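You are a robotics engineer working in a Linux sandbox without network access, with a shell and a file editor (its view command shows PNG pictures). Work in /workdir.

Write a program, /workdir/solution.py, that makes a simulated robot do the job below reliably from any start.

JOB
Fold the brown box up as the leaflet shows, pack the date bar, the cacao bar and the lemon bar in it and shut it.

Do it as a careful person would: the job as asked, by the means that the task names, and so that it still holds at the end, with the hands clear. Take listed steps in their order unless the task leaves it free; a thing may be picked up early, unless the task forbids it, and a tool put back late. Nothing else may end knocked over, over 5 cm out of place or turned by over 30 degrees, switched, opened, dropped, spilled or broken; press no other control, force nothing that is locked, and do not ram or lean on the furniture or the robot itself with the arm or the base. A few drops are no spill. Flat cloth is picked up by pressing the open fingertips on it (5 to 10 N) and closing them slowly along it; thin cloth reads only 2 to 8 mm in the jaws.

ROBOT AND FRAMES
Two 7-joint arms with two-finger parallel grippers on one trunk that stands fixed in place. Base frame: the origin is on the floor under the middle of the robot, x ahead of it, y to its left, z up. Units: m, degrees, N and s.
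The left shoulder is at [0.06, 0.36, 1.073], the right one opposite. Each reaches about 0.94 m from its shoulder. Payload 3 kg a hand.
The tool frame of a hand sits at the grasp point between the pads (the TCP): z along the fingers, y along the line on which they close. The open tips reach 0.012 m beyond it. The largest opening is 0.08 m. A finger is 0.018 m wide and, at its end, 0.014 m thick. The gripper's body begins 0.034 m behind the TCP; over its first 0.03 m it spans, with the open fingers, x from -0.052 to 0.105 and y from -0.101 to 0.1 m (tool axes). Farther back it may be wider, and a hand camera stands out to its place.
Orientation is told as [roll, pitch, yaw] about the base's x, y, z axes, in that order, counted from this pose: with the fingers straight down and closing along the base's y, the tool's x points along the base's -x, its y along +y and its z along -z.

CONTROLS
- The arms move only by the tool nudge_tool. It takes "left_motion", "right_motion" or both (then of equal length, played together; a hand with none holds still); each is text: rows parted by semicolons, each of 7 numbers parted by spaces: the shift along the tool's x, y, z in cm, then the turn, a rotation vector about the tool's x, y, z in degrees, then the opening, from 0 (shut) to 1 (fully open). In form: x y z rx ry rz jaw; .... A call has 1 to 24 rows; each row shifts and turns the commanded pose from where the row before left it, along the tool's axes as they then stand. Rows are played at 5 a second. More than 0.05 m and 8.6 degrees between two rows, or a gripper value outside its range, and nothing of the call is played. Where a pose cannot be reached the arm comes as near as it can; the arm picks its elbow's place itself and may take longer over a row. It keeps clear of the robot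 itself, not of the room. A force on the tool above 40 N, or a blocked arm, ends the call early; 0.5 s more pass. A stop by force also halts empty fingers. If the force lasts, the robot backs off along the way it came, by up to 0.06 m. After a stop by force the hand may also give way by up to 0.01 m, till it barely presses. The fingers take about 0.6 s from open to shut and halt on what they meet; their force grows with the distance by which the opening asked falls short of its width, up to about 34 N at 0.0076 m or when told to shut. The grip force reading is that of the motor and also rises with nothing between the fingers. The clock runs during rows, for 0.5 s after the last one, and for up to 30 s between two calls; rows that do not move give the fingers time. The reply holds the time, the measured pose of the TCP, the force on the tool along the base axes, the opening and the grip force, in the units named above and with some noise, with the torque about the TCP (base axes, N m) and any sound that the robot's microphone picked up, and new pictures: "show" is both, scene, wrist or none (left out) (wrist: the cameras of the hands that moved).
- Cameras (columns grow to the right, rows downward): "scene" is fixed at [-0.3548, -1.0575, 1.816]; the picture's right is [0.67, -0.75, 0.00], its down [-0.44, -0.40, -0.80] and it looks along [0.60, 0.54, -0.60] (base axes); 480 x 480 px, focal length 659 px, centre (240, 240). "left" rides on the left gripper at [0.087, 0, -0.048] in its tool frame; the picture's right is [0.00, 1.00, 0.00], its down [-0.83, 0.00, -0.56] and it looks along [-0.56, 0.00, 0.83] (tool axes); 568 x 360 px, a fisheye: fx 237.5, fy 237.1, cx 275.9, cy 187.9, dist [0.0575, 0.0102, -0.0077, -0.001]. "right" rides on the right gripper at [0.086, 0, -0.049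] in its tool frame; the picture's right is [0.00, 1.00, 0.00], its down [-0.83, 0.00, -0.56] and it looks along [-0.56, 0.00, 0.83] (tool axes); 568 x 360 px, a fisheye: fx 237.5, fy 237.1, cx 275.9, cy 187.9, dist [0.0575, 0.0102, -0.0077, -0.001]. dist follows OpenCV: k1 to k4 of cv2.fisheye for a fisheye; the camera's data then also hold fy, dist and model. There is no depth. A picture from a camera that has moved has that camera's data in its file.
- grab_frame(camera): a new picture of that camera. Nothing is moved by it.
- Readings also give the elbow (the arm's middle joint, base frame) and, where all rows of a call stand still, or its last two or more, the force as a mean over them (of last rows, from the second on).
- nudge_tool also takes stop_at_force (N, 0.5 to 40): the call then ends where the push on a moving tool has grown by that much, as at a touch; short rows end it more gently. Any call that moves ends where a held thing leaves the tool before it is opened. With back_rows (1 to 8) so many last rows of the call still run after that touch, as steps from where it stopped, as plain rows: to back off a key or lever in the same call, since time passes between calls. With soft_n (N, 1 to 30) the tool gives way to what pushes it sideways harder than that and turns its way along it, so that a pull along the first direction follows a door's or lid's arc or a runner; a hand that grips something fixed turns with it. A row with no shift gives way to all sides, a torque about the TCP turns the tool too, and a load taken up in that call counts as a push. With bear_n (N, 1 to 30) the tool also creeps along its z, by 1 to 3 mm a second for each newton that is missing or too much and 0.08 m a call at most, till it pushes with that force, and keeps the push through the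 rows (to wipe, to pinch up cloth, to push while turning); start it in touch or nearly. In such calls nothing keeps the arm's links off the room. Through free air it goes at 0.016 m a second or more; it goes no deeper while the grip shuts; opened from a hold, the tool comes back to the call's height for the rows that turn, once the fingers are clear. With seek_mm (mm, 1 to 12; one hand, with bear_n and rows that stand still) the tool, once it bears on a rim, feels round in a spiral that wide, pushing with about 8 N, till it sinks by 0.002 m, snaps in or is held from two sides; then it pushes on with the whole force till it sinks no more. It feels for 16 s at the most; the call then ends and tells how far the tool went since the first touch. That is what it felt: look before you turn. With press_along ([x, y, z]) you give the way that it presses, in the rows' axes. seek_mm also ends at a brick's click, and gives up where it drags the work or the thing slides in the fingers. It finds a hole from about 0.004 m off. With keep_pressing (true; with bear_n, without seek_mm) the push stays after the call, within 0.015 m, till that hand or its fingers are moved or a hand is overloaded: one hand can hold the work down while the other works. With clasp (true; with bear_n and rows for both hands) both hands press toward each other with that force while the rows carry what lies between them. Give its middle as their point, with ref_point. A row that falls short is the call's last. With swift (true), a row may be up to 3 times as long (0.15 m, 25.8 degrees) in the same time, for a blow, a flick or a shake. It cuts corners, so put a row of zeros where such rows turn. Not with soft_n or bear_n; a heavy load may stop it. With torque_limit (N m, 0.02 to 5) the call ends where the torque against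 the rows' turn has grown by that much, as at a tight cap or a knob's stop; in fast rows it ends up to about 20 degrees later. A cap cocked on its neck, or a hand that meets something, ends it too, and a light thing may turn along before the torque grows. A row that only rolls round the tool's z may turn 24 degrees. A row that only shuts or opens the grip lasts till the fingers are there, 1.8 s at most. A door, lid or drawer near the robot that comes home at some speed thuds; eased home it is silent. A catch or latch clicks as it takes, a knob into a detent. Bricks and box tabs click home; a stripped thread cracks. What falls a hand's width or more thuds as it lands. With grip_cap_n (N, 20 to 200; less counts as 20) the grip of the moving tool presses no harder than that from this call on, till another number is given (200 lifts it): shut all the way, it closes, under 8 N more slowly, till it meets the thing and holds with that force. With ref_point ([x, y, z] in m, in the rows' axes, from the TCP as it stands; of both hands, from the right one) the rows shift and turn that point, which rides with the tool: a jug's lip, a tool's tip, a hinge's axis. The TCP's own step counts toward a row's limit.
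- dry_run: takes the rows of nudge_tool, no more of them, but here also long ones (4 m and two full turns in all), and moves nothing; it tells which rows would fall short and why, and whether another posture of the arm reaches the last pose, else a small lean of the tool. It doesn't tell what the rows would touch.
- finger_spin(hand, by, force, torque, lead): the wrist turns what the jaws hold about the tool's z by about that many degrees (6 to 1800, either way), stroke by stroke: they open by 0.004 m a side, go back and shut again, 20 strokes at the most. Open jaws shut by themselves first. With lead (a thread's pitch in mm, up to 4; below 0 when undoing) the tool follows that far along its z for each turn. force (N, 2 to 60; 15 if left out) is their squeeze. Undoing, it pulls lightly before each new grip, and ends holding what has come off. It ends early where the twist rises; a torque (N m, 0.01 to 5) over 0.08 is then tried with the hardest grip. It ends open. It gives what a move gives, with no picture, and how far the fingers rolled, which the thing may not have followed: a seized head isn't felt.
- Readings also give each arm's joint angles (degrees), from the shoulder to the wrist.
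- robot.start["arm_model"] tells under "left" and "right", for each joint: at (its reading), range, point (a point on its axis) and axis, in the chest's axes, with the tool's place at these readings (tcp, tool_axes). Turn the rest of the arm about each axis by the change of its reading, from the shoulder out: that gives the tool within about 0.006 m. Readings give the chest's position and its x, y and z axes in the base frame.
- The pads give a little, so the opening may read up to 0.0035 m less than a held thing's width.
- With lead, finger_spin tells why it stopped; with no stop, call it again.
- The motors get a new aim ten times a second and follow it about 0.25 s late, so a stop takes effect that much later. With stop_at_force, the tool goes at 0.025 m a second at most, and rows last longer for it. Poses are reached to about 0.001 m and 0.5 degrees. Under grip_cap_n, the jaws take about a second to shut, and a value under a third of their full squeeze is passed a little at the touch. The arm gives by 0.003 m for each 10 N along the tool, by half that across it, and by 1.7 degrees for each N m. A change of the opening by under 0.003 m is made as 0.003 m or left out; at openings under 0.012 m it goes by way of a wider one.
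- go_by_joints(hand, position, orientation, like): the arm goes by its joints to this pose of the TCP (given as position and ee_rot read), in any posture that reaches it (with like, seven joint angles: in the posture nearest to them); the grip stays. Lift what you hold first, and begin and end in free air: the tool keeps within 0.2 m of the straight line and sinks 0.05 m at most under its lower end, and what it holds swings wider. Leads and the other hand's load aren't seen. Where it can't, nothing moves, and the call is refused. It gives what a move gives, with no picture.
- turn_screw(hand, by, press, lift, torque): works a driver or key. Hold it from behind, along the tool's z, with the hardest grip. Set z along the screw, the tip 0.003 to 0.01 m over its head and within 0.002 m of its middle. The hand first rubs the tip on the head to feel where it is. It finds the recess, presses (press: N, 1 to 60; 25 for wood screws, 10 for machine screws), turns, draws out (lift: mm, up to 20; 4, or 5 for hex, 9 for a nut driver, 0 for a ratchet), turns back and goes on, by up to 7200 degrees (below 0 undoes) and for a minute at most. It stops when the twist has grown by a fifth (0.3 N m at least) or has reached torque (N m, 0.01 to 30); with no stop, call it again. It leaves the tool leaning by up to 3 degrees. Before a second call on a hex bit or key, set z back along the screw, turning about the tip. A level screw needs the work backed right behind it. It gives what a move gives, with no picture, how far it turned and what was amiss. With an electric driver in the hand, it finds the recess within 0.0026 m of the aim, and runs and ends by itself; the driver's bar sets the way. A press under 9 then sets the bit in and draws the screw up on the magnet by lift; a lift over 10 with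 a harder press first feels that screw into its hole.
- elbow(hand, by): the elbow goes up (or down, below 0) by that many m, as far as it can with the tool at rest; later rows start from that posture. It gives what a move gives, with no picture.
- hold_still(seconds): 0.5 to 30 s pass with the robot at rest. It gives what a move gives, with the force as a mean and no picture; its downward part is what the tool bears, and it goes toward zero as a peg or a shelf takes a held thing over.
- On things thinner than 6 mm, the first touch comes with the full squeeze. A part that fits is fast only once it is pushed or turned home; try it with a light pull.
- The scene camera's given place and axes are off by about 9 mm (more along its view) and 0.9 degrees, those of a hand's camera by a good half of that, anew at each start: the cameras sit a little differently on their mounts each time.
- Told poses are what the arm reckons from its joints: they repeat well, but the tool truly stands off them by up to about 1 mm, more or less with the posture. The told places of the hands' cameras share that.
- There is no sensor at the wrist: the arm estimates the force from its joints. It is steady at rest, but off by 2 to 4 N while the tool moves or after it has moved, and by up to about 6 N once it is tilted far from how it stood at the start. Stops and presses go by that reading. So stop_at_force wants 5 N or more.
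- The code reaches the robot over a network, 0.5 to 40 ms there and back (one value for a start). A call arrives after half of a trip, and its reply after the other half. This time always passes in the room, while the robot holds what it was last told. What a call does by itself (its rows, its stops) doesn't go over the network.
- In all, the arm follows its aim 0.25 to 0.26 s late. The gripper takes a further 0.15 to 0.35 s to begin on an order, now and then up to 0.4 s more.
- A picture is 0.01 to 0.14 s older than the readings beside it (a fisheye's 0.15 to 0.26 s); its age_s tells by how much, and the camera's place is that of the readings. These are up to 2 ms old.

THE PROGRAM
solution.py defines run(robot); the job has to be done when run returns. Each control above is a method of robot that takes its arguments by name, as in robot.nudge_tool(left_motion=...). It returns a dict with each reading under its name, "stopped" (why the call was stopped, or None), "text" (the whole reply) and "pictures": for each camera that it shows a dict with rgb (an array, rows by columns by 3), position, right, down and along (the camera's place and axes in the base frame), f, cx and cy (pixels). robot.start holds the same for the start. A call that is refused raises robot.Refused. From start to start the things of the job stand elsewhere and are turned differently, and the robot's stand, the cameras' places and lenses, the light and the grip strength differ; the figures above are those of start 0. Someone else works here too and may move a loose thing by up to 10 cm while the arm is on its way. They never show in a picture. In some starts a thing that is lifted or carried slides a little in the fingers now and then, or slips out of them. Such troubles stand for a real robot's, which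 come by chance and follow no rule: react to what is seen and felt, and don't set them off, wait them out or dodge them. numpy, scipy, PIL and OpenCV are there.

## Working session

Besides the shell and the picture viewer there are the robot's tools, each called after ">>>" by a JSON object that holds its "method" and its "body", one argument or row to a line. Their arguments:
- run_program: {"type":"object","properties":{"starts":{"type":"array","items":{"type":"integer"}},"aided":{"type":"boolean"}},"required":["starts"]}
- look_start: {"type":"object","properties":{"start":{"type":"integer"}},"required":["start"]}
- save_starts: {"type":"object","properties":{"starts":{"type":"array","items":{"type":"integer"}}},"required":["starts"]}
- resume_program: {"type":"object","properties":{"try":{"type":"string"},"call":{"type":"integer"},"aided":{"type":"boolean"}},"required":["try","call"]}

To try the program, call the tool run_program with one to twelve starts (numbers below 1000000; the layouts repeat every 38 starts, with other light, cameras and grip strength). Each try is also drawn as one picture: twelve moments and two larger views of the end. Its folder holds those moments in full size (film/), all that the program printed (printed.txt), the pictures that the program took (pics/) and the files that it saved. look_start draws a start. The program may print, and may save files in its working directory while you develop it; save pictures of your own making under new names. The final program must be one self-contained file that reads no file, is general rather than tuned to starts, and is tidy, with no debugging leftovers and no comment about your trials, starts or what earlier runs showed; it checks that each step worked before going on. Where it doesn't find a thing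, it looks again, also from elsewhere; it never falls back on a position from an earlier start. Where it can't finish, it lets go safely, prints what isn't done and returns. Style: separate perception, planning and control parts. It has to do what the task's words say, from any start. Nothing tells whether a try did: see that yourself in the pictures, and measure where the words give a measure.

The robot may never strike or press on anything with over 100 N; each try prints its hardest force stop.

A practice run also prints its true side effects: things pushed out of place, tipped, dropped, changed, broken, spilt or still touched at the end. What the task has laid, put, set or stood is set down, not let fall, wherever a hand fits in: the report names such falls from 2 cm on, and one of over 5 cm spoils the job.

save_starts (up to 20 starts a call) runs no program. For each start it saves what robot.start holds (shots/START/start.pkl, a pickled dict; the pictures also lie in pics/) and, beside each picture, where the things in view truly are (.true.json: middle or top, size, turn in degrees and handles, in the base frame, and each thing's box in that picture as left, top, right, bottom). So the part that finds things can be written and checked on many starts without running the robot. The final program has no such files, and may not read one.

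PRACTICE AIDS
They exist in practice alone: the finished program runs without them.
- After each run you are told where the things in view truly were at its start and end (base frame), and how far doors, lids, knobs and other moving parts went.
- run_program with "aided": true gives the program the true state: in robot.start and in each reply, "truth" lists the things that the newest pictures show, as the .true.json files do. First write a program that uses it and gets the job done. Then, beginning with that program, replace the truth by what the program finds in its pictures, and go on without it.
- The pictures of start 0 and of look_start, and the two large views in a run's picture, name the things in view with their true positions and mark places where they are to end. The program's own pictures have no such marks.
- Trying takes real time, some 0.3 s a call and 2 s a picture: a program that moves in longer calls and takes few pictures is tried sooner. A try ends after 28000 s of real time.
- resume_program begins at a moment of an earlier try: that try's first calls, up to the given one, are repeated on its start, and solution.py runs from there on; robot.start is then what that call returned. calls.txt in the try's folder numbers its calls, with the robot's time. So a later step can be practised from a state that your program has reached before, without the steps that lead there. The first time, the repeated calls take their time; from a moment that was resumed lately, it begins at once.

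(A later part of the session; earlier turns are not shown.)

```bash
cd /workdir/dev; wc -l src/*.py; cat src/a_base.py src/b_aid.py src/c_plan.py
```

```text
   66 src/a_base.py
   20 src/b_aid.py
  156 src/c_plan.py
   67 src/d_ctrl.py
  221 src/e_job.py
   25 src/z_dev.py
  555 total
"""Fold a roll-end mailer box, pack three bars in it and shut it."""
import cv2
import numpy as np
from scipy.optimize import least_squares
from scipy.spatial.transform import Rotation

# Lengths are in mm and angles in degrees throughout; heights count from the table top.
# Box frame: origin under the middle of the base, +y toward the lid, +x toward the right side.
HANDS = ("left", "right")
TABLE_Z = 740.0
DOWN = np.diag([-1.0, 1.0, -1.0])
CARD = 3.0
SIDE_X, SIDE_L = 81.5, 43.5
EAR_Y = 68.3
WALL_Y, WALL_L, TOP_L, INNER_L = 71.5, 43.5, 6.5, 40.5
BACK_L, LID_L = 43.1, 132.8
WING_X, WING_L = 77.0, 36.0
FLAP_Y, FLAP_L = 247.4, 35.6
BAR_NAMES = ("date", "cacao", "lemon")


class Trouble(Exception):
    """A step that cannot be carried out."""


def unit(angle):
    return np.array([np.cos(np.radians(angle)), np.sin(np.radians(angle))])


def wrap(angle, centre=0.0, period=360.0):
    return (angle - centre + period / 2) % period - period / 2 + centre


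def turn(vector):
    return Rotation.from_rotvec(vector, degrees=True).as_matrix()


def other(hand):
    return "left" if hand == "right" else "right"


class Place:
    """A pose on the table."""

    def __init__(self, x, y, yaw):
        self.xy = np.array([x, y], float)
        self.yaw = float(yaw)
        self.axes = turn([0, 0, yaw])

    def world(self, points):
        points = np.asarray(points, float)
        n = points.shape[-1]
        return points @ self.axes[:n, :n].T + np.append(self.xy, 0)[:n]

    def local(self, points):
        points = np.asarray(points, float)
        n = points.shape[-1]
        return (points - np.append(self.xy, 0)[:n]) @ self.axes[:n, :n]

    def __repr__(self):
        return "(%.1f, %.1f, %.1f deg)" % (*self.xy, self.yaw)


ROOM = Place(0, 0, 0)


class Eyes:
    def __init__(self, robot):
        self.robot = robot; self.edge = 527.0; self.T = {}
        self.take(robot.start.get('truth', []))
    def take(self, T):
        for t in T: self.T[t['name']] = t
    def look(self, *cams):
        seen = {}
        for c in cams:
            T = self.robot.grab_frame(camera=c)['truth']; self.take(T)
            seen.update({t['name'][10:]: t['now'] for t in T if 'now' in t})
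        b = self.T['brown box']
        print('    SEE', b['centre'], b['yaw'], b['tilt'], ' '.join('%s=%.0f' % (''.join(w[0] for w in k.split()), v) for k, v in seen.items() if abs(v) > 1))
    @property
    def box(self):
        b = self.T['brown box']; return Place(b['centre'][0]*1000, b['centre'][1]*1000, b['yaw'])
    def bar(self, n):
        b = self.T[n + ' bar']; return Place(b['centre'][0]*1000, b['centre'][1]*1000, b['yaw'])


# ------------------------------------------------------------------ planning
# A waypoint is [x, y, z of the TCP, yaw, lean about x, lean about y, opening].
YAW_MIDDLE = {"left": -85.0, "right": 65.0}
TIP = (0, 0, 12)
INNER_CORNER = (-8.5, 0, 11.5)
OUTER_CORNER = (7.5, 0, 12)
PRESS = 9.0
ROLL_X = -18.0


def attitude(way):
    return turn([way[4], way[5], 0]) @ turn([0, 0, way[3]]) @ DOWN


def waypoint(hand, place, at, facing, lean=0.0, toward=None, jaw=0.0, part=TIP):
    """Put `part` of the tool at `at`, the camera side facing one way and the wrist leaning another."""
    yaw = wrap(place.yaw + facing - 180, YAW_MIDDLE[hand])
    tilt = lean * unit(place.yaw + (facing if toward is None else toward) + 90)
    way = np.array([0, 0, 0, yaw, *tilt, jaw], float)
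    way[:3] = place.world(at) - attitude(way) @ part
    return way


def raised(way, by):
    return way + [0, 0, by, 0, 0, 0, 0]


def with_jaw(way, jaw):
    return np.append(way[:6], jaw)


def hold_down(hand, box, at, facing, lean, skew=0.0):
    """Shut fingers bearing on flat card."""
    toward = facing + np.degrees(np.arctan2(skew, lean))
    corner = (7.5, -13 * np.sign(skew), 12)
    return waypoint(hand, box, (*at, CARD - PRESS), facing, np.hypot(lean, skew), toward, part=corner)


def fold_path(hand, box, hinge, outward, length, stop, end_lean, skew=0.0):
    """Get under an overhanging panel, carry it round and crease it flat on its parent."""
    def way(uz, lean):
        at = hinge + uz[0] * unit(outward)
        toward = outward + np.degrees(np.arctan2(skew, lean))
        return waypoint(hand, box, (*at, uz[1]), outward, np.hypot(lean, skew), toward, part=(-8.5, -13 * np.sign(skew), 11.5))

    def face(angle, radius, push=0.0):
        return radius * unit(angle) + (CARD / 2 - push) * unit(angle - 90) + [0, CARD / 2]

    ramp = 30.0
    below = 12 * unit(270 - ramp)
    enter = [way((length + 9, 15), ramp), way((length + 9, -15), ramp), way((length - 5, -15), ramp)]
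    lift = [way(face(a, length) + below, ramp) for a in range(0, 61, 12)]
    over = []
    for a in np.linspace(60, stop, round((stop - 60) / 15) + 1)[1:]:
        share = (a - 60) / (stop - 60)
        radius = np.interp(a, [120, 180], [length - 12, length + 2] if length > 40 else [length - 6, length + 8])
        push = np.interp(a, [60, 135, 165, 180], [1, 4, 3, 4] if length > 40 else [1, 4, 2, -3])
        over.append(way(face(a, radius, push), ramp + (end_lean - ramp) * share))
    if stop > 90:
        leave = [way(face(a, length - 8), end_lean) for a in (150, 120, 90) if a < stop] + [way((16, length + 15), end_lean)]
    else:
        leave = [way(face(55, length - 8), end_lean), way((length, length / 2), end_lean), way((length + 5, length), end_lean)]
    return enter, lift, over, leave


def astride(hand, box, side, at, lean, jaw, facing, back=0.0):
    """Jaws across a side wall that leans outward; `at` is (inward, along the box, up the wall)."""
    point = turn([0, side * lean, 0]) @ [-side * at[0], at[1], at[2]] + [side * SIDE_X, 0, CARD / 2]
    return waypoint(hand, box, point, facing, np.hypot(lean, back), np.degrees(np.arctan2(back, side * lean)), jaw)


def ear_path(hand, box, side, end):
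    """Sweep an ear round with one finger, then pinch it flat on the side wall."""
    def way(inward, along, lean, jaw=44.0, up=22.0):
        return astride(hand, box, side, (inward, end * (EAR_Y - along), up), lean, jaw, FACING[hand])

    enter = [way(-68, -38, 6, up=60), way(-68, -38, 6, up=24)]
    sweep = [way(*p) for p in ((-34, -40, 8), (-15, -32, 11), (-3, -15, 14), (1, 5, 14), (1, 24, 14))]
    pinch = [way(1, 24, 14, 0)] * 4
    leave = [way(1, 24, 14)] * 3 + [way(3, 0, 14), way(3, -22, 14), way(3, -22, 14, up=60)]
    return enter, sweep, pinch, leave


def slide_path(grip, box, route):
    """The waypoints of a hand that takes the box along the route."""
    path, last = [], box
    for goal in route:
        n = int(max(abs(goal.yaw - last.yaw) / 7.5, np.linalg.norm(goal.xy - last.xy) / 15)) + 1
        for share in np.arange(1, n + 1) / n:
            place = Place(*(last.xy + (goal.xy - last.xy) * share), last.yaw + (goal.yaw - last.yaw) * share)
            spin = place.yaw - box.yaw
            path.append(np.r_[place.world(box.local(grip[:3])), grip[3] + spin, turn([0, 0, spin])[:2, :2] @ grip[4:6], grip[6]])
        last = goal
    return path


def side_grip(hand, box, side, end, lean=18.0, jaw=50.0, up=20.0):
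    """A hold on a side wall near one end, the wrist leaning out past that end."""
    return astride(hand, box, side, (0, end * 42, up), lean, jaw, FACING[hand], end * BACK)


import os; FACING = {"left": float(os.environ.get("FL",270)), "right": float(os.environ.get("FR",90))}; BACK=float(os.environ.get("BACK",12))
def roll_path(box):
    """Push the front wall upright, turn the inner wall over its top and fork it down inside."""
    jaw = 31.0
    inward = np.sign(attitude(waypoint("left", box, (0, 0, 0), 0))[:, 1] @ box.axes[:, 1])

    def way(uz, lean, across, opening=jaw):
        return waypoint("left", box, (ROLL_X, -WALL_Y - uz[0], uz[1]), 0, lean, -90, opening, (0, inward * across, 12))

    back = jaw / 2 + 13.5
    enter = way((102, 23), 14, back)
    lift = [way(uz, lean, back) for uz, lean in (((84, 24), 15), ((72, 42), 21), ((58, 56), 27), ((44, 66), 32), ((30, 73), 32), ((15, 77), 32), ((1, 78), 32))]
    over = [way(uz, lean, back) for uz, lean in (((-14, 77), 32), ((-26, 73), 32), ((-36, 65), 31), ((-42, 54), 30))]
    over.append(way((0.5, 30), 25, -jaw / 2))
    down = [way((0.5, z), lean, -jaw / 2) for z, lean in ((27, 18), (23, 9), (19, 0), (7, 0))]
    pinch = [way((-TOP_L / 2 - (w - 9.5) / 2, 7), 0, 0, w) for w in (22, 15)] + [way((-TOP_L / 2, 7), 0, 0, 0)] * 3
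    return enter, lift, over, down, pinch


def lid_face(hinge, angle, radius):
    """A point of the lid's outer face, behind and above the foot of the back wall."""
    return np.array([0, CARD / 2 + hinge]) + radius * unit(angle) + CARD / 2 * unit(angle - 90)


def back_path(box, x, start):
    """Get under the end of the lid and bring it upright together with the back wall."""
    def way(uz):
        return waypoint("right", box, (x, WALL_Y + uz[0], uz[1]), 90, 30, part=INNER_CORNER)

    length, below = BACK_L + LID_L, 14 * unit(240)
    first = lid_face(0, start, length) + below
    enter = [way((length + 14, 75)), way((length + 14, first[1])), way(first)]
    lift = [way(lid_face(0, a, length) + below) for a in np.linspace(start, 55, 6)]
    lift += [way(lid_face(0, a, length - 16)) for a in (65, 77, 90)]
    leave = [way(lid_face(0, a, length - 16)) for a in (75, 60)] + [way(lid_face(0, a, length) + below) for a in (45, 30, 20)]
    return enter, lift, leave + [way((length + 20, 60))]


def on_lid(box, gape, push=0.0):
    """The right hand on the lid while that stands open by `gape`."""
    lean, radius = (np.interp(gape, [0, 25, 90], v) for v in ([14, 16, 30], [92, 88, 116]))
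    part, radius = (INNER_CORNER, radius) if gape > lean else (OUTER_CORNER, radius - 16)
    u, z = lid_face(BACK_L, 180 - gape, radius)
    return waypoint("right", box, (0, WALL_Y + u, z - push), 90, lean, part=part)


def at_flap(box, y, z):
    return waypoint("left", box, (0, y, z), 270, 34, part=INNER_CORNER)


def on_front(box):
    """The left hand bearing on the top of the front wall."""
    return waypoint("left", box, (0, -69, 46.5 - PRESS + 3), 270, 34, part=OUTER_CORNER)
```

```bash
cd /workdir/dev; cat src/d_ctrl.py src/e_job.py src/z_dev.py
```

```text
# ------------------------------------------------------------------- control
class Arms:
    """Plays waypoints and keeps track of the commanded poses."""

    def __init__(self, robot):
        self.robot = robot
        self.reply = robot.start
        self.aim = {hand: self.measured(hand) for hand in HANDS}

    def measured(self, hand):
        axes = Rotation.from_euler("xyz", self.reply[hand + "_ee_rot"], degrees=True).as_matrix()
        swing = np.cross([0, 0, 1], axes[:, 2])
        swing *= np.degrees(np.arccos(min(1.0, axes[2, 2]))) / max(np.linalg.norm(swing), 1e-9)
        twist = turn(-swing) @ axes
        yaw = wrap(np.degrees(np.arctan2(twist[1, 0], twist[0, 0])), YAW_MIDDLE[hand])
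        position = np.array(self.reply[hand + "_position"]) * 1000 - [0, 0, TABLE_Z]
        return np.array([*position, yaw, *swing[:2], min(80.0, self.opening(hand))])

    def opening(self, hand):
        return self.reply[hand + "_opening"] * 1000

    def force(self, hand):
        return np.array(self.reply[hand + "_contact_force"])

    def settle(self, hands):
        """In free air, count on from where the hands truly are."""
        for hand in hands:
            self.aim[hand] = with_jaw(self.measured(hand), self.aim[hand][6])

    def play(self, paths, step=40.0, spin=8.0, **options):
        """Move each hand through its waypoints, all starting together."""
        rows = {hand: self.subdivide(self.aim[hand], path, step, spin) for hand, path in paths.items()}
        count = max(len(r) for r in rows.values())
        for first in range(0, count, 24):
            motions = {}
            for hand, ways in rows.items():
                chunk = [ways[min(i, len(ways) - 1)] for i in range(first, min(first + 24, count))]
                motions[hand + "_motion"] = ";".join(map(self.row, [self.aim[hand]] + chunk, chunk))
                self.aim[hand] = chunk[-1]
            self.reply = self.robot.nudge_tool(**motions, **options)
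            debug_reply(self)
            text = self.reply["text"]
            for hand in rows:
                if "commanded pose is now" in text or hand + " hand out of reach" in text:
                    self.aim[hand] = with_jaw(self.measured(hand), self.aim[hand][6])
            if self.reply["stopped"]:
                return False
        return True

    @staticmethod
    def subdivide(start, path, step, spin):
        ways = []
        for goal in path:
            change = goal - start
            angle = np.hypot(change[3], np.hypot(*change[4:6])) * 1.05
            n = int(np.ceil(max(np.linalg.norm(change[:3]) / step, angle / spin, 1e-3)))
            ways += [with_jaw(start + change * (i + 1) / n, goal[6]) for i in range(n)]
            start = goal
        return ways

    @staticmethod
    def row(start, goal):
        axes = attitude(start)
        spin = Rotation.from_matrix(axes.T @ attitude(goal)).as_rotvec(degrees=True)
        return " ".join("%.4f" % v for v in (*(axes.T @ (goal - start)[:3] / 10), *spin, goal[6] / 80))


# ----------------------------------------------------------------------- job
CLEAR = 90.0


class Job:
    def __init__(self, robot):
        self.arms = Arms(robot)
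        self.eyes = Eyes(robot)
        self.lane = -200.0

    def travel(self, goals, height=CLEAR):
        """Go up, across and down to each hand's goal."""
        arms = self.arms
        paths = {}
        for hand, goal in goals.items():
            start = arms.aim[hand]
            paths[hand] = [raised(start, height - start[2])] if start[2] < height - 5 else []
            paths[hand].append(raised(goal, max(0, height - goal[2])))
        arms.play(paths)
        arms.settle(goals)
        if any(np.abs(goal - arms.aim[hand]).max() > 0.5 for hand, goal in goals.items()):
            arms.play({hand: [goal] for hand, goal in goals.items()}, 25)

    @staticmethod
    def ease_down(hold):
        return [raised(hold, z) for z in np.arange(PRESS + 3, -1, -3)]

    def aside(self, hand):
        side = 1 if hand == "left" else -1
        return waypoint(hand, ROOM, (520, self.lane + side * 300, 200), 90 * side, jaw=self.arms.aim[hand][6])

    def fold(self, worker, path, hold):
        arms, holder = self.arms, other(worker)
        enter, lift, over, leave = path
        self.travel({worker: raised(enter[0], 10), holder: raised(hold, PRESS + 12)})
        arms.play({worker: enter, holder: self.ease_down(hold)}, 7); report(self, "entered")
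        arms.play({worker: lift}, 10); report(self, "lifted")
        arms.play({worker: over}, 12); report(self, "over", worker)
        arms.play({worker: leave}, 25)

    def carry(self, at, facing, route):
        """Take the box by a standing wall and slide it along the route."""
        arms, box = self.arms, self.eyes.box
        grip = waypoint("right", box, (*at, 20), facing, jaw=56)
        total = route[-1].yaw - box.yaw
        grip[3] = wrap(grip[3] + total / 2, YAW_MIDDLE["right"], 180) - total / 2
        self.travel({"right": grip, "left": self.aside("left")})
        arms.play({"right": [with_jaw(grip, 0)] * 3}); report(self, "gripped")
        path = slide_path(with_jaw(grip, 0), box, route)
        arms.play({"right": path}); report(self, "carried")
        free = with_jaw(path[-1], 50)
        arms.play({"right": [free] * 3 + [raised(free, 150)]})
        self.eyes.look("right")

    def s0_drag(self):
        arms, eyes = self.arms, self.eyes
        box = eyes.box
        self.near = 1 if box.axes[0, 0] < 0 else -1
        self.along = np.interp(wrap(box.yaw, 0, 180), [-30, 0, 20], [10, -35, -48])
        limit = min(eyes.bar(n).world([(x, y) for x in (-17, 17) for y in (-48, 48)])[:, 1].min() for n in BAR_NAMES) - 10
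        y = min(self.lane, limit - (182 if self.near > 0 else 290))
        x = eyes.edge - 36 - (box.axes[:2, :2] @ [self.near * 119, self.near * self.along])[0]
        route = [Place(box.xy[0], min(y, box.xy[1]), box.yaw), Place(x, y, box.yaw)]
        press = waypoint("right", ROOM, (*box.world((0, 30)), CARD - 6), 180, jaw=80)
        self.travel({"right": raised(press, 18), "left": self.aside("left")})
        arms.play({"right": [press]}, 4); report(self, "pressed")
        path = slide_path(press, box, route)
        arms.play({"right": path}, 8); report(self, "dragged")
        arms.play({"right": [raised(path[-1], 15), raised(path[-1], 170)]})
        eyes.look("right")

    def s1_side(self):
        box, n = self.eyes.box, self.near
        outward = 90 - 90 * n
        path = fold_path("left", box, (n * SIDE_X, n * self.along), outward, SIDE_L, 139, 28)
        self.fold("left", path, hold_down("right", box, (-n * 40, n * 55), outward + 115, 15))
        self.eyes.look("right")
        box = self.eyes.box
        x, yaw = min(self.eyes.edge + 10, 535), wrap(270, box.yaw)
        self.carry((n * SIDE_X, 20), 90, [Place(x, box.xy[1], (box.yaw + yaw) / 2), Place(x, self.lane, yaw)])

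    def s2_side(self):
        box, n = self.eyes.box, -self.near
        worker = "right" if n > 0 else "left"
        path = fold_path(worker, box, (n * SIDE_X, -46), 90 - 90 * n, SIDE_L, 139, 26)
        self.fold(worker, path, hold_down(other(worker), box, (-n * 40, 35), 90 + 90 * n, 6))
        self.eyes.look("right")

    def s3_ears(self):
        arms = self.arms
        for side, end in ((1, -1), (-1, 1), (1, 1), (-1, -1)):
            box = self.eyes.box
            worker = "right" if side > 0 else "left"
            holder = other(worker)
            enter, sweep, pinch, leave = ear_path(worker, box, side, end)
            over, grip = side_grip(holder, box, -side, -end, up=65), side_grip(holder, box, -side, -end)
            self.travel({worker: enter[0], holder: over})
            arms.play({worker: enter[1:], holder: [grip] * 2 + [with_jaw(grip, 0)] * 4}, 20); report(self, "gripped")
            arms.play({worker: sweep}, 10); report(self, "swept", "left")
            arms.play({worker: pinch}); report(self, "pinched", "left")
            arms.play({worker: leave}, 15)
            if (side, end) != (-1, -1):
                arms.play({holder: [grip] * 3 + [over]}, 25); report(self, "left", "left")

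    def s4_front(self):
        arms, box = self.arms, self.eyes.box
        enter, lift, over, leave = fold_path("left", box, (-10, -WALL_Y), -90, WALL_L + TOP_L + INNER_L, 86, 30, -20)
        self.travel({"left": raised(enter[0], 10)})
        arms.play({"left": enter, "right": [raised(arms.aim["right"], -2)]}, 7); report(self, "entered", "left")
        arms.play({"left": lift}, 10); report(self, "lifted", "left")
        arms.play({"left": over}, 12); report(self, "over", "left")
        arms.play({"left": leave}, 25)
        self.eyes.look("right")

    def s5_carry(self):
        arms, box = self.arms, self.eyes.box
        goal = Place(self.eyes.edge + 100, self.lane + 10, wrap(165, box.yaw))
        arms.play({"left": [raised(arms.aim["left"], 40), self.aside("left")]})
        arms.play({"right": [side_grip("right", box, 1, 1, 0, 0, 19)]}, 3, 4)
        path = slide_path(arms.aim["right"], box, [goal])
        arms.play({"right": path + [raised(path[-1], -2)]}); report(self, "carried", "right")

    def s6_roll(self):
        arms = self.arms
        self.eyes.look("right")
        goal = self.eyes.box
        enter, lift, over, down, pinch = roll_path(goal)
        self.travel({"left": enter})
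        arms.play({"left": lift}, 12); report(self, "lifted", "left")
        arms.play({"left": over[:-1]}, 10); report(self, "over", "left")
        behind = np.r_[goal.axes @ [0, 45, 10], np.zeros(4)]
        for side, lean in ((-1, 22), (1, 6)):
            free = side_grip("right", goal, -side, 1, 0, 30, 70)
            above = side_grip("right", goal, side, 1, lean, 56, 65)
            grip = side_grip("right", goal, side, 1, lean, 56)
            arms.play({"right": [with_jaw(arms.aim["right"], 30)] * 3 + [free]}, 25); report(self, "freed", "left")
            arms.play({"right": [free + behind, above + behind, above]})
            arms.play({"right": [grip] + [with_jaw(grip, 0)] * 4}, 20); report(self, "second", "left")
            arms.play({"right": [side_grip("right", goal, side, 1, 0, 0, 18)]}, 3, 4); report(self, "upright", "left")
            if side < 0:
                arms.play({"left": over[-1:]}, 5); report(self, "over", "left")
        arms.play({"right": [with_jaw(arms.aim["right"], 30)] * 3 + [side_grip("right", goal, 1, 1, 0, 30, 70)]}, 25); report(self, "freed", "left")
        arms.play({"right": [arms.aim["right"] + behind, self.aside("right")]}, 30)
        arms.play({"left": down}, 5); report(self, "down", "left")
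        arms.play({"left": pinch}, 5); report(self, "pinched", "left")
        free = with_jaw(pinch[-1], 30)
        arms.play({"left": [free] * 3 + [raised(free, 55)]}, 20); report(self, "open", "left")
        seat = waypoint("left", goal, (0, -WALL_Y + 4, 48), 0)
        arms.play({"left": [raised(seat, 14)] * 4 + [raised(seat, 3)]}, 20)
        for z in (0, -3, -6, -9, -12, -15):
            arms.play({"left": [raised(seat, z)]}, 20); report(self, "seat", "left")
        arms.play({"left": [raised(seat, 5), raised(seat, 100)]}, 20)
        self.eyes.look("left")

    def s7_turn(self):
        box = self.eyes.box
        self.carry((-SIDE_X, 0), 90, [Place(self.eyes.edge + 180, self.lane, wrap(90, box.yaw))])

    def s8_flap(self):
        box = self.eyes.box
        path = fold_path("left", box, (30, FLAP_Y), 90, FLAP_L, 180, 24, -14)
        self.fold("left", path, hold_down("right", box, (-30, 153), 270, 12, -18))
        self.eyes.look("right")

    def s9_wings(self):
        for side, worker in ((1, "left"), (-1, "right")):
            box = self.eyes.box
            path = fold_path(worker, box, (side * WING_X, 214), 90 - 90 * side, WING_L, 180, 25)
            self.fold(worker, path, hold_down(other(worker), box, (-side * 50, 160), 90 + 90 * side, 14))
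            self.eyes.look("right")

    def s10_back(self):
        arms, eyes = self.arms, self.eyes
        limit = min(eyes.bar(n).world([(x, y) for x in (-17, 17) for y in (-48, 48)])[:, 1].min() for n in BAR_NAMES)
        self.carry((-SIDE_X, -25), 90, [Place(eyes.edge + 78, min(-145, limit - 115), wrap(163, eyes.box.yaw))])
        box = eyes.box
        enter, lift, leave = back_path(box, 45, -1.5)
        self.fold("right", (enter, lift[:6], lift[6:], leave), hold_down("left", box, (20, -35), 270, 0))
        eyes.look("right")

    def s11_pack(self):
        arms, eyes = self.arms, self.eyes
        arms.play({"right": [self.aside("right")]})
        for count, name in enumerate(BAR_NAMES):
            bar, box = eyes.bar(name), eyes.box
            facing = wrap(bar.yaw + 90, 110, 180) - bar.yaw
            pick = waypoint("left", bar, (0, 0, 5), facing, jaw=56)
            self.travel({"left": raised(pick, 40)})
            arms.play({"left": [pick] * 2 + [with_jaw(pick, 0)] * 4}, 20); report(self, "picked")

            def at(x, jaw, lift=0.0):
                return waypoint("left", box, (x, 2, CARD + 5.5 + lift), 270, jaw=jaw)

            x = (28, -28, 0)[count]
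            self.travel({"left": at(x, 0, 50)})
            arms.play({"left": [at(x, 0, 20), at(x, 0, 1.5)]}, 10)
            if count == 1:
                arms.play({"left": [at(1, 0, 1.5), at(x, 0, 1.5)]}, 8)
            arms.play({"left": [at(x, 0)] + [at(x, 40)] * 4 + [at(x, 40, 25), at(x, 40, 50)]}, 15); report(self, "placed")
            if count == 1:
                arms.play({"left": [at(13, 0, 50)] * 3 + [at(13, 0), at(-19, 0), at(-12, 0), at(-12, 0, 50)]}, 8)
            eyes.look("left")
            print([eyes.box.local(eyes.bar(n).xy).round(1).tolist() + [round(wrap(eyes.bar(n).yaw - eyes.box.yaw, 0, 180), 1)] for n in BAR_NAMES])

    def s12_shut(self):
        arms, box = self.arms, self.eyes.box
        enter, lift, _ = back_path(box, 0, 18)
        hold = on_front(box)
        self.travel({"left": raised(hold, PRESS + 12), "right": enter[0]}, 130)
        arms.play({"left": self.ease_down(hold), "right": enter[1:]}, 10); report(self, "entered", "right")
        arms.play({"right": lift + [on_lid(box, a) for a in (75, 60)]}, 12); report(self, "lifted", "right")
        arms.play({"left": [raised(hold, 10), at_flap(box, -88, 69)]}, 10)
        arms.play({"right": [on_lid(box, a, 1) for a in (45, 33, 22)]}, 8); report(self, "lowered", "right")
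        arms.play({"left": [at_flap(box, -57, 69)]}, 6); report(self, "tucked", "right")
        arms.play({"right": [on_lid(box, a, 1) for a in (19, 16, 13, 10)], "left": [at_flap(box, y, z) for y, z in ((-57, 66), (-58, 62), (-59, 58), (-61, 57))]}); report(self, "in", "right")
        arms.play({"left": [at_flap(box, -75, 60), at_flap(box, -120, 80)]}, 15); report(self, "away", "right")
        for a, push in ((5, 1), (2, 2), (0, 3), (0, 6)):
            arms.play({"right": [on_lid(box, a, push)]}, 3); report(self, "pressed", "right")
        arms.play({"right": [raised(arms.aim["right"], 15), raised(arms.aim["right"], 120)]}, 8); report(self, "done", "right")


FIRST, LAST = 0, 99
JOINTS = False
def debug_reply(arms):
    for ln in arms.reply['text'].split('\n'):
        if not ln.startswith(('stops so far','t:','left_','right_','chest','left joints','right joints')): print('  >',ln[:300])
    if arms.reply['stopped'] and 'held thing' not in arms.reply['text']: raise Trouble('stopped')
def report(job, tag, cam=None):
    a = job.arms; out = '%-9s t %.1f' % (tag, a.reply['t'])
    for h in HANDS:
        e = a.measured(h) - a.aim[h]; f = a.force(h)
        out += ' | %s e(%.1f %.1f %.1f) F(%.1f %.1f %.1f) w%.1f g%.0f' % (h[0], *e[:3], *f, a.opening(h), a.reply[h + '_grip_force']) + (' q' + ','.join('%.0f' % v for v in a.reply[h + '_joint angles']) if JOINTS else '')
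    print(out)
    if type(a.robot).__name__ == 'Sim': a.robot.note(tag)
    if cam: job.eyes.look(cam)
def run(robot):
    job = Job(robot)
    local = type(robot).__name__ == 'Sim'
    if local and robot.saved: job.arms.aim, vars_ = robot.saved; job.__dict__.update(vars_)
    for k, name in sorted((int(n[1:].split('_')[0]), n) for n in dir(job) if n[0] == 's' and n[1].isdigit()):
        if FIRST <= k <= LAST:
            print('==', name)
            if local: robot.stage(k, name, (job.arms.aim, {a: b for a, b in job.__dict__.items() if a not in ('arms', 'eyes')}))
            try: getattr(job, name)()
            except Trouble as e: print('TROUBLE', e); return
    if local: robot.stage(LAST + 1, 'end', (job.arms.aim, {a: b for a, b in job.__dict__.items() if a not in ('arms', 'eyes')}))
```

```bash
cd /workdir/dev; cat x1.py; echo ------; cat x2.py; echo -----; cat loc.py; cat /tmp/l.sh; ls; ls ../runs
```

```text
def run(robot):
    job = Job(robot); arms = job.arms; eyes = job.eyes
    eyes.look("left"); goal = eyes.box; arms.aim["left"][:3] -= [0, -1.6, 3.2]
    a = waypoint("left", goal, (ROLL_X, -WALL_Y + TOP_L / 2, 8), 0)
    arms.play({"left": [with_jaw(a, 22)] * 3 + [a] * 5}, grip_cap_n=20); report(job, "shut", "left")
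    arms.play({"left": [a] * 3}); report(job, "shut", "left")
    for z in (-3, -6, -9, -12, -15):
        arms.play({"left": [raised(a, z)] * 2}, 20); report(job, "seat", "left")
    arms.play({"left": [a] + [with_jaw(a, 30)] * 4}); report(job, "opened", "left")
    arms.play({"left": [raised(with_jaw(a, 30), 55)]}, 20); report(job, "open", "left")
------
def run(robot):
    job = Job(robot); arms = job.arms; eyes = job.eyes
    eyes.look("left", "right", "scene")
    key = tuple(np.round(eyes.box.xy).astype(int).tolist())
    mode, v = {(679, -195): ('g', 32), (736, -271): ('g', 29.5), (712, -254): ('g', 27), (678, -197): ('d', 3), (666, -173): ('d', 7)}[key]
    print(mode, v)
    arms.play({"right": [job.aside("right")]})
    def say(name):
        eyes.look("left"); t = eyes.T[name + ' bar']; print('     BAR', name, t['centre'], t['yaw'], t['tilt'], t['size'])
    for name in BAR_NAMES:
        bar = eyes.bar(name); print(name, bar)
        if mode == 'g':
            facing = wrap(bar.yaw + 90, 170, 180) - bar.yaw
            pick = waypoint("left", bar, (0, 0, 5), facing, jaw=56)
            job.travel({"left": raised(pick, 40)}, 160)
            g = with_jaw(pick, v)
            arms.play({"left": [pick] * 2 + [g] * 5}, 20); report(job, "picked"); print(arms.reply["left_grip_force"])
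            arms.play({"left": [raised(g, 60)] * 6}, 20); report(job, "lifted"); print(arms.reply["left_grip_force"]); say(name)
            arms.play({"left": [g] + [pick] * 3 + [raised(pick, 60)]}, 20); say(name)
        else:
            p = waypoint("left", ROOM, (*bar.xy, 19), 270, 10, part=OUTER_CORNER)
            job.travel({"left": raised(p, 20)}, 160)
            arms.play({"left": [raised(p, 3)] * 3}, 10); report(job, "over")
            arms.play({"left": [raised(p, -v)] * 3}, 3); report(job, "pressed")
            q = raised(p, -v) + [0, -30, 0, 0, 0, 0, 0]
            arms.play({"left": [q]}, 8); report(job, "dragged")
            arms.play({"left": [raised(q, 70)]}); say(name)
-----
import sys,time,os; sys.path.insert(0,'/workdir/dev'); from sim import *
import types
def source(first=0,last=99,eyes='b_aid'):
    s=''.join(open('/workdir/dev/src/%s.py'%f).read() for f in('a_base',eyes,'c_plan','d_ctrl','e_job','z_dev'))
    return s.replace('FIRST, LAST = 0, 99','FIRST, LAST = %d, %d'%(first,last))
if __name__=='__main__':
    if sys.argv[1]=='build': open('/workdir/solution.py','w').write(source(int(sys.argv[2]),int(sys.argv[3]),*sys.argv[4:])); sys.exit()
    start,first,last=map(int,sys.argv[1:4]); kw=eval('dict(%s)'%(sys.argv[4] if len(sys.argv)>4 else ''))
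    sol=types.ModuleType('sol'); sys.modules['sol']=sol; exec(compile(source(first,last),'sol','exec'),sol.__dict__)
    t=time.time()
    if first: s=pickle.load(open(f'/tmp/snap_{start}_{first}.pkl','rb')); s.P.update(kw)
    else: s=Sim(start,**{'edge':.527,**kw})
    try: sol.run(s)
    finally:
        print('sim t %.0f real %.0f'%(s.d.time,time.time()-t),{k:float(v) for k,v in s.angles().items()}); pickle.dump((s.P,s.hist),open('/tmp/last.pkl','wb'))
cd /workdir; python3 dev/loc.py "$@" 2>&1 | sed 's/np.float64//g' | cut -c1-${W:-260}
cam.py
dill_lite.py
e1.py
e2.py
e3.py
e4.py
film.py
gap.py
kin.py
lay.py
layouts.py
lib0.py
lib1.py
loc.py
reach.py
sim.py
src
src_v1
src_v2
src_v3
sub.py
v
x1.py
x2.py
003_start26
004_start26
005_start26
006_start1
007_start1
008_start1
009_start1
010_start1
011_start1
012_start1
012_start19
012_start9
013_start1
013_start19
013_start9
014_start1
014_start37
015_start1
015_start3
016_start1
016_start11
017_start1
017_start9
018_start1
019_start1
020_start1
021_start1
022_start1
023_start1
024_start1
025_start1
026_start12
026_start2
026_start3
026_start7
026_start9
```

```bash
cd /workdir; tail -60 runs/023_start1/printed.txt; tail -30 runs/023_start1/calls.txt | cut -c1-200
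```

```text
    SEE [0.63, -0.192, 0.741] 165.0 0 iw=50 fw=89 wt=97 ls=90 rs=90 lbe=92 rbe=93
w22       t 166.7 | l e(0.3 -0.5 1.3) F(-1.8 0.5 2.4) w23.9 g10 | r e(0.1 0.1 0.0) F(0.2 -1.4 0.9) w29.5 g0
    SEE [0.635, -0.186, 0.741] 166.0 0 iw=62 fw=88 wt=96 rfe=90 ls=90 rs=90 lbe=92 rbe=92
w15       t 168.6 | l e(0.6 0.5 1.7) F(-0.9 1.1 3.4) w18.2 g19 | r e(0.0 0.0 0.0) F(0.1 -1.3 1.0) w29.5 g0
    SEE [0.635, -0.188, 0.741] 165.0 0 iw=88 fw=90 wt=78 rfe=90 ls=88 rs=88 lbe=92 rbe=92
w12       t 170.6 | l e(1.0 0.1 2.0) F(-0.8 0.9 4.6) w13.5 g10 | r e(0.0 0.0 0.0) F(0.1 -1.3 0.9) w29.5 g0
    SEE [0.634, -0.19, 0.741] 165.0 0 iw=102 fw=90 wt=71 rfe=90 ls=88 rs=88 lbe=92 rbe=92
  > stopped in row 5 (left hand): the held thing left the tool; the commanded pose is now the measured one
w9        t 172.2 | l e(0.0 0.0 0.0) F(0.4 1.5 2.5) w8.9 g44 | r e(0.0 0.0 0.0) F(0.2 -1.3 0.9) w29.5 g0
    SEE [0.633, -0.192, 0.742] 166.0 0 fw=90 iw=106 wt=74 rfe=90 ls=88 rs=88 lbe=92 rbe=92
w9        t 174.1 | l e(-0.5 -0.6 1.9) F(-0.3 -1.1 2.9) w8.9 g44 | r e(0.0 0.0 -0.1) F(0.1 -1.4 0.8) w29.5 g0
    SEE [0.632, -0.193, 0.742] 165.0 0 fw=90 iw=106 wt=74 rfe=90 ls=88 rs=88 lbe=92 rbe=92
w13       t 176.1 | l e(-0.9 -0.2 1.9) F(-0.8 0.8 0.4) w12.9 g0 | r e(0.1 0.0 -0.1) F(0.0 -1.3 0.9) w29.5 g0
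    SEE [0.632, -0.192, 0.742] 165.0 0 fw=90 iw=104 wt=75 rfe=90 ls=88 rs=88 lbe=92 rbe=92
w30       t 177.8 | l e(-0.9 -0.3 1.9) F(-0.9 0.9 0.6) w30.0 g0 | r e(0.1 0.0 -0.1) F(0.1 -1.3 0.9) w29.5 g0
    SEE [0.632, -0.192, 0.742] 165.0 0 fw=90 iw=104 wt=75 rfe=90 ls=88 rs=88 lbe=92 rbe=92
open      t 179.0 | l e(0.0 -0.5 -0.6) F(-0.6 0.7 -0.5) w30.0 g0 | r e(0.2 -0.1 -0.2) F(-0.6 -1.1 0.3) w29.5 g0
    SEE [0.632, -0.192, 0.742] 165.0 0 wt=75 iw=104 fw=90 rfe=90 ls=88 rs=88 lbe=92 rbe=92
seat      t 181.2 | l e(0.0 -0.7 2.3) F(-1.6 1.2 3.6) w0.0 g34 | r e(0.0 0.0 0.0) F(-1.3 -1.6 0.7) w29.5 g0
    SEE [0.632, -0.192, 0.742] 165.0 0 wt=80 iw=99 fw=89 rfe=90 rs=88 ls=88 rbe=92 lbe=92
  > heard: click, click
seat      t 182.0 | l e(0.3 -1.0 5.0) F(-3.1 2.9 8.2) w0.0 g34 | r e(-0.1 0.0 0.1) F(-1.2 -1.6 0.7) w29.5 g0
    SEE [0.633, -0.192, 0.741] 165.0 0 wt=81 iw=98 fw=89 rfe=90 rs=89 ls=89 rbe=92 lbe=92
seat      t 182.7 | l e(0.2 -1.3 7.9) F(-4.6 3.1 13.0) w0.0 g34 | r e(-0.2 0.1 0.2) F(-1.2 -1.6 0.7) w29.5 g0
    SEE [0.633, -0.192, 0.741] 165.0 0 wt=81 iw=98 fw=90 rfe=90 rs=89 ls=89 rbe=92 lbe=92
seat      t 183.5 | l e(0.1 -1.8 10.6) F(-5.9 3.5 16.4) w0.0 g34 | r e(-0.3 0.1 0.2) F(-1.2 -1.7 0.7) w29.5 g0
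    SEE [0.633, -0.192, 0.741] 165.0 0 wt=82 iw=97 fw=91 rfe=91 rs=89 ls=89 rbe=92 lbe=92
seat      t 184.2 | l e(0.1 -2.0 13.2) F(-6.6 4.2 21.1) w0.0 g34 | r e(-0.4 0.1 0.3) F(-1.3 -1.6 0.7) w29.5 g0
    SEE [0.633, -0.192, 0.741] 165.0 0 wt=85 iw=94 fw=91 rfe=91 rs=89 ls=89 rbe=92 lbe=92
end       t 186.0 | l e(-0.4 -0.4 0.2) F(0.1 1.4 0.3) w0.0 g34 | r e(0.1 -0.1 -0.1) F(-1.6 -1.6 0.8) w29.5 g0
    SEE [0.633, -0.192, 0.742] 165.0 0 wt=86 iw=93 fw=89 rs=89 ls=89 rbe=92 lbe=92
109 164.9 s grab_frame
110 166.7 s nudge_tool
111 166.7 s grab_frame
112 168.6 s nudge_tool
113 168.6 s grab_frame
114 170.6 s nudge_tool
115 170.6 s grab_frame
116 172.2 s nudge_tool
117 172.2 s grab_frame
118 174.1 s nudge_tool
119 174.1 s grab_frame
120 176.1 s nudge_tool
121 176.1 s grab_frame
122 177.8 s nudge_tool
123 177.8 s grab_frame
124 179.0 s nudge_tool
125 179.0 s grab_frame
126 180.5 s nudge_tool
127 181.2 s nudge_tool
128 181.3 s grab_frame
129 182.0 s nudge_tool
130 182.0 s grab_frame
131 182.7 s nudge_tool
132 182.8 s grab_frame
133 183.5 s nudge_tool
134 183.5 s grab_frame
135 184.2 s nudge_tool
136 184.2 s grab_frame
137 186.0 s nudge_tool
138 186.0 s grab_frame
```

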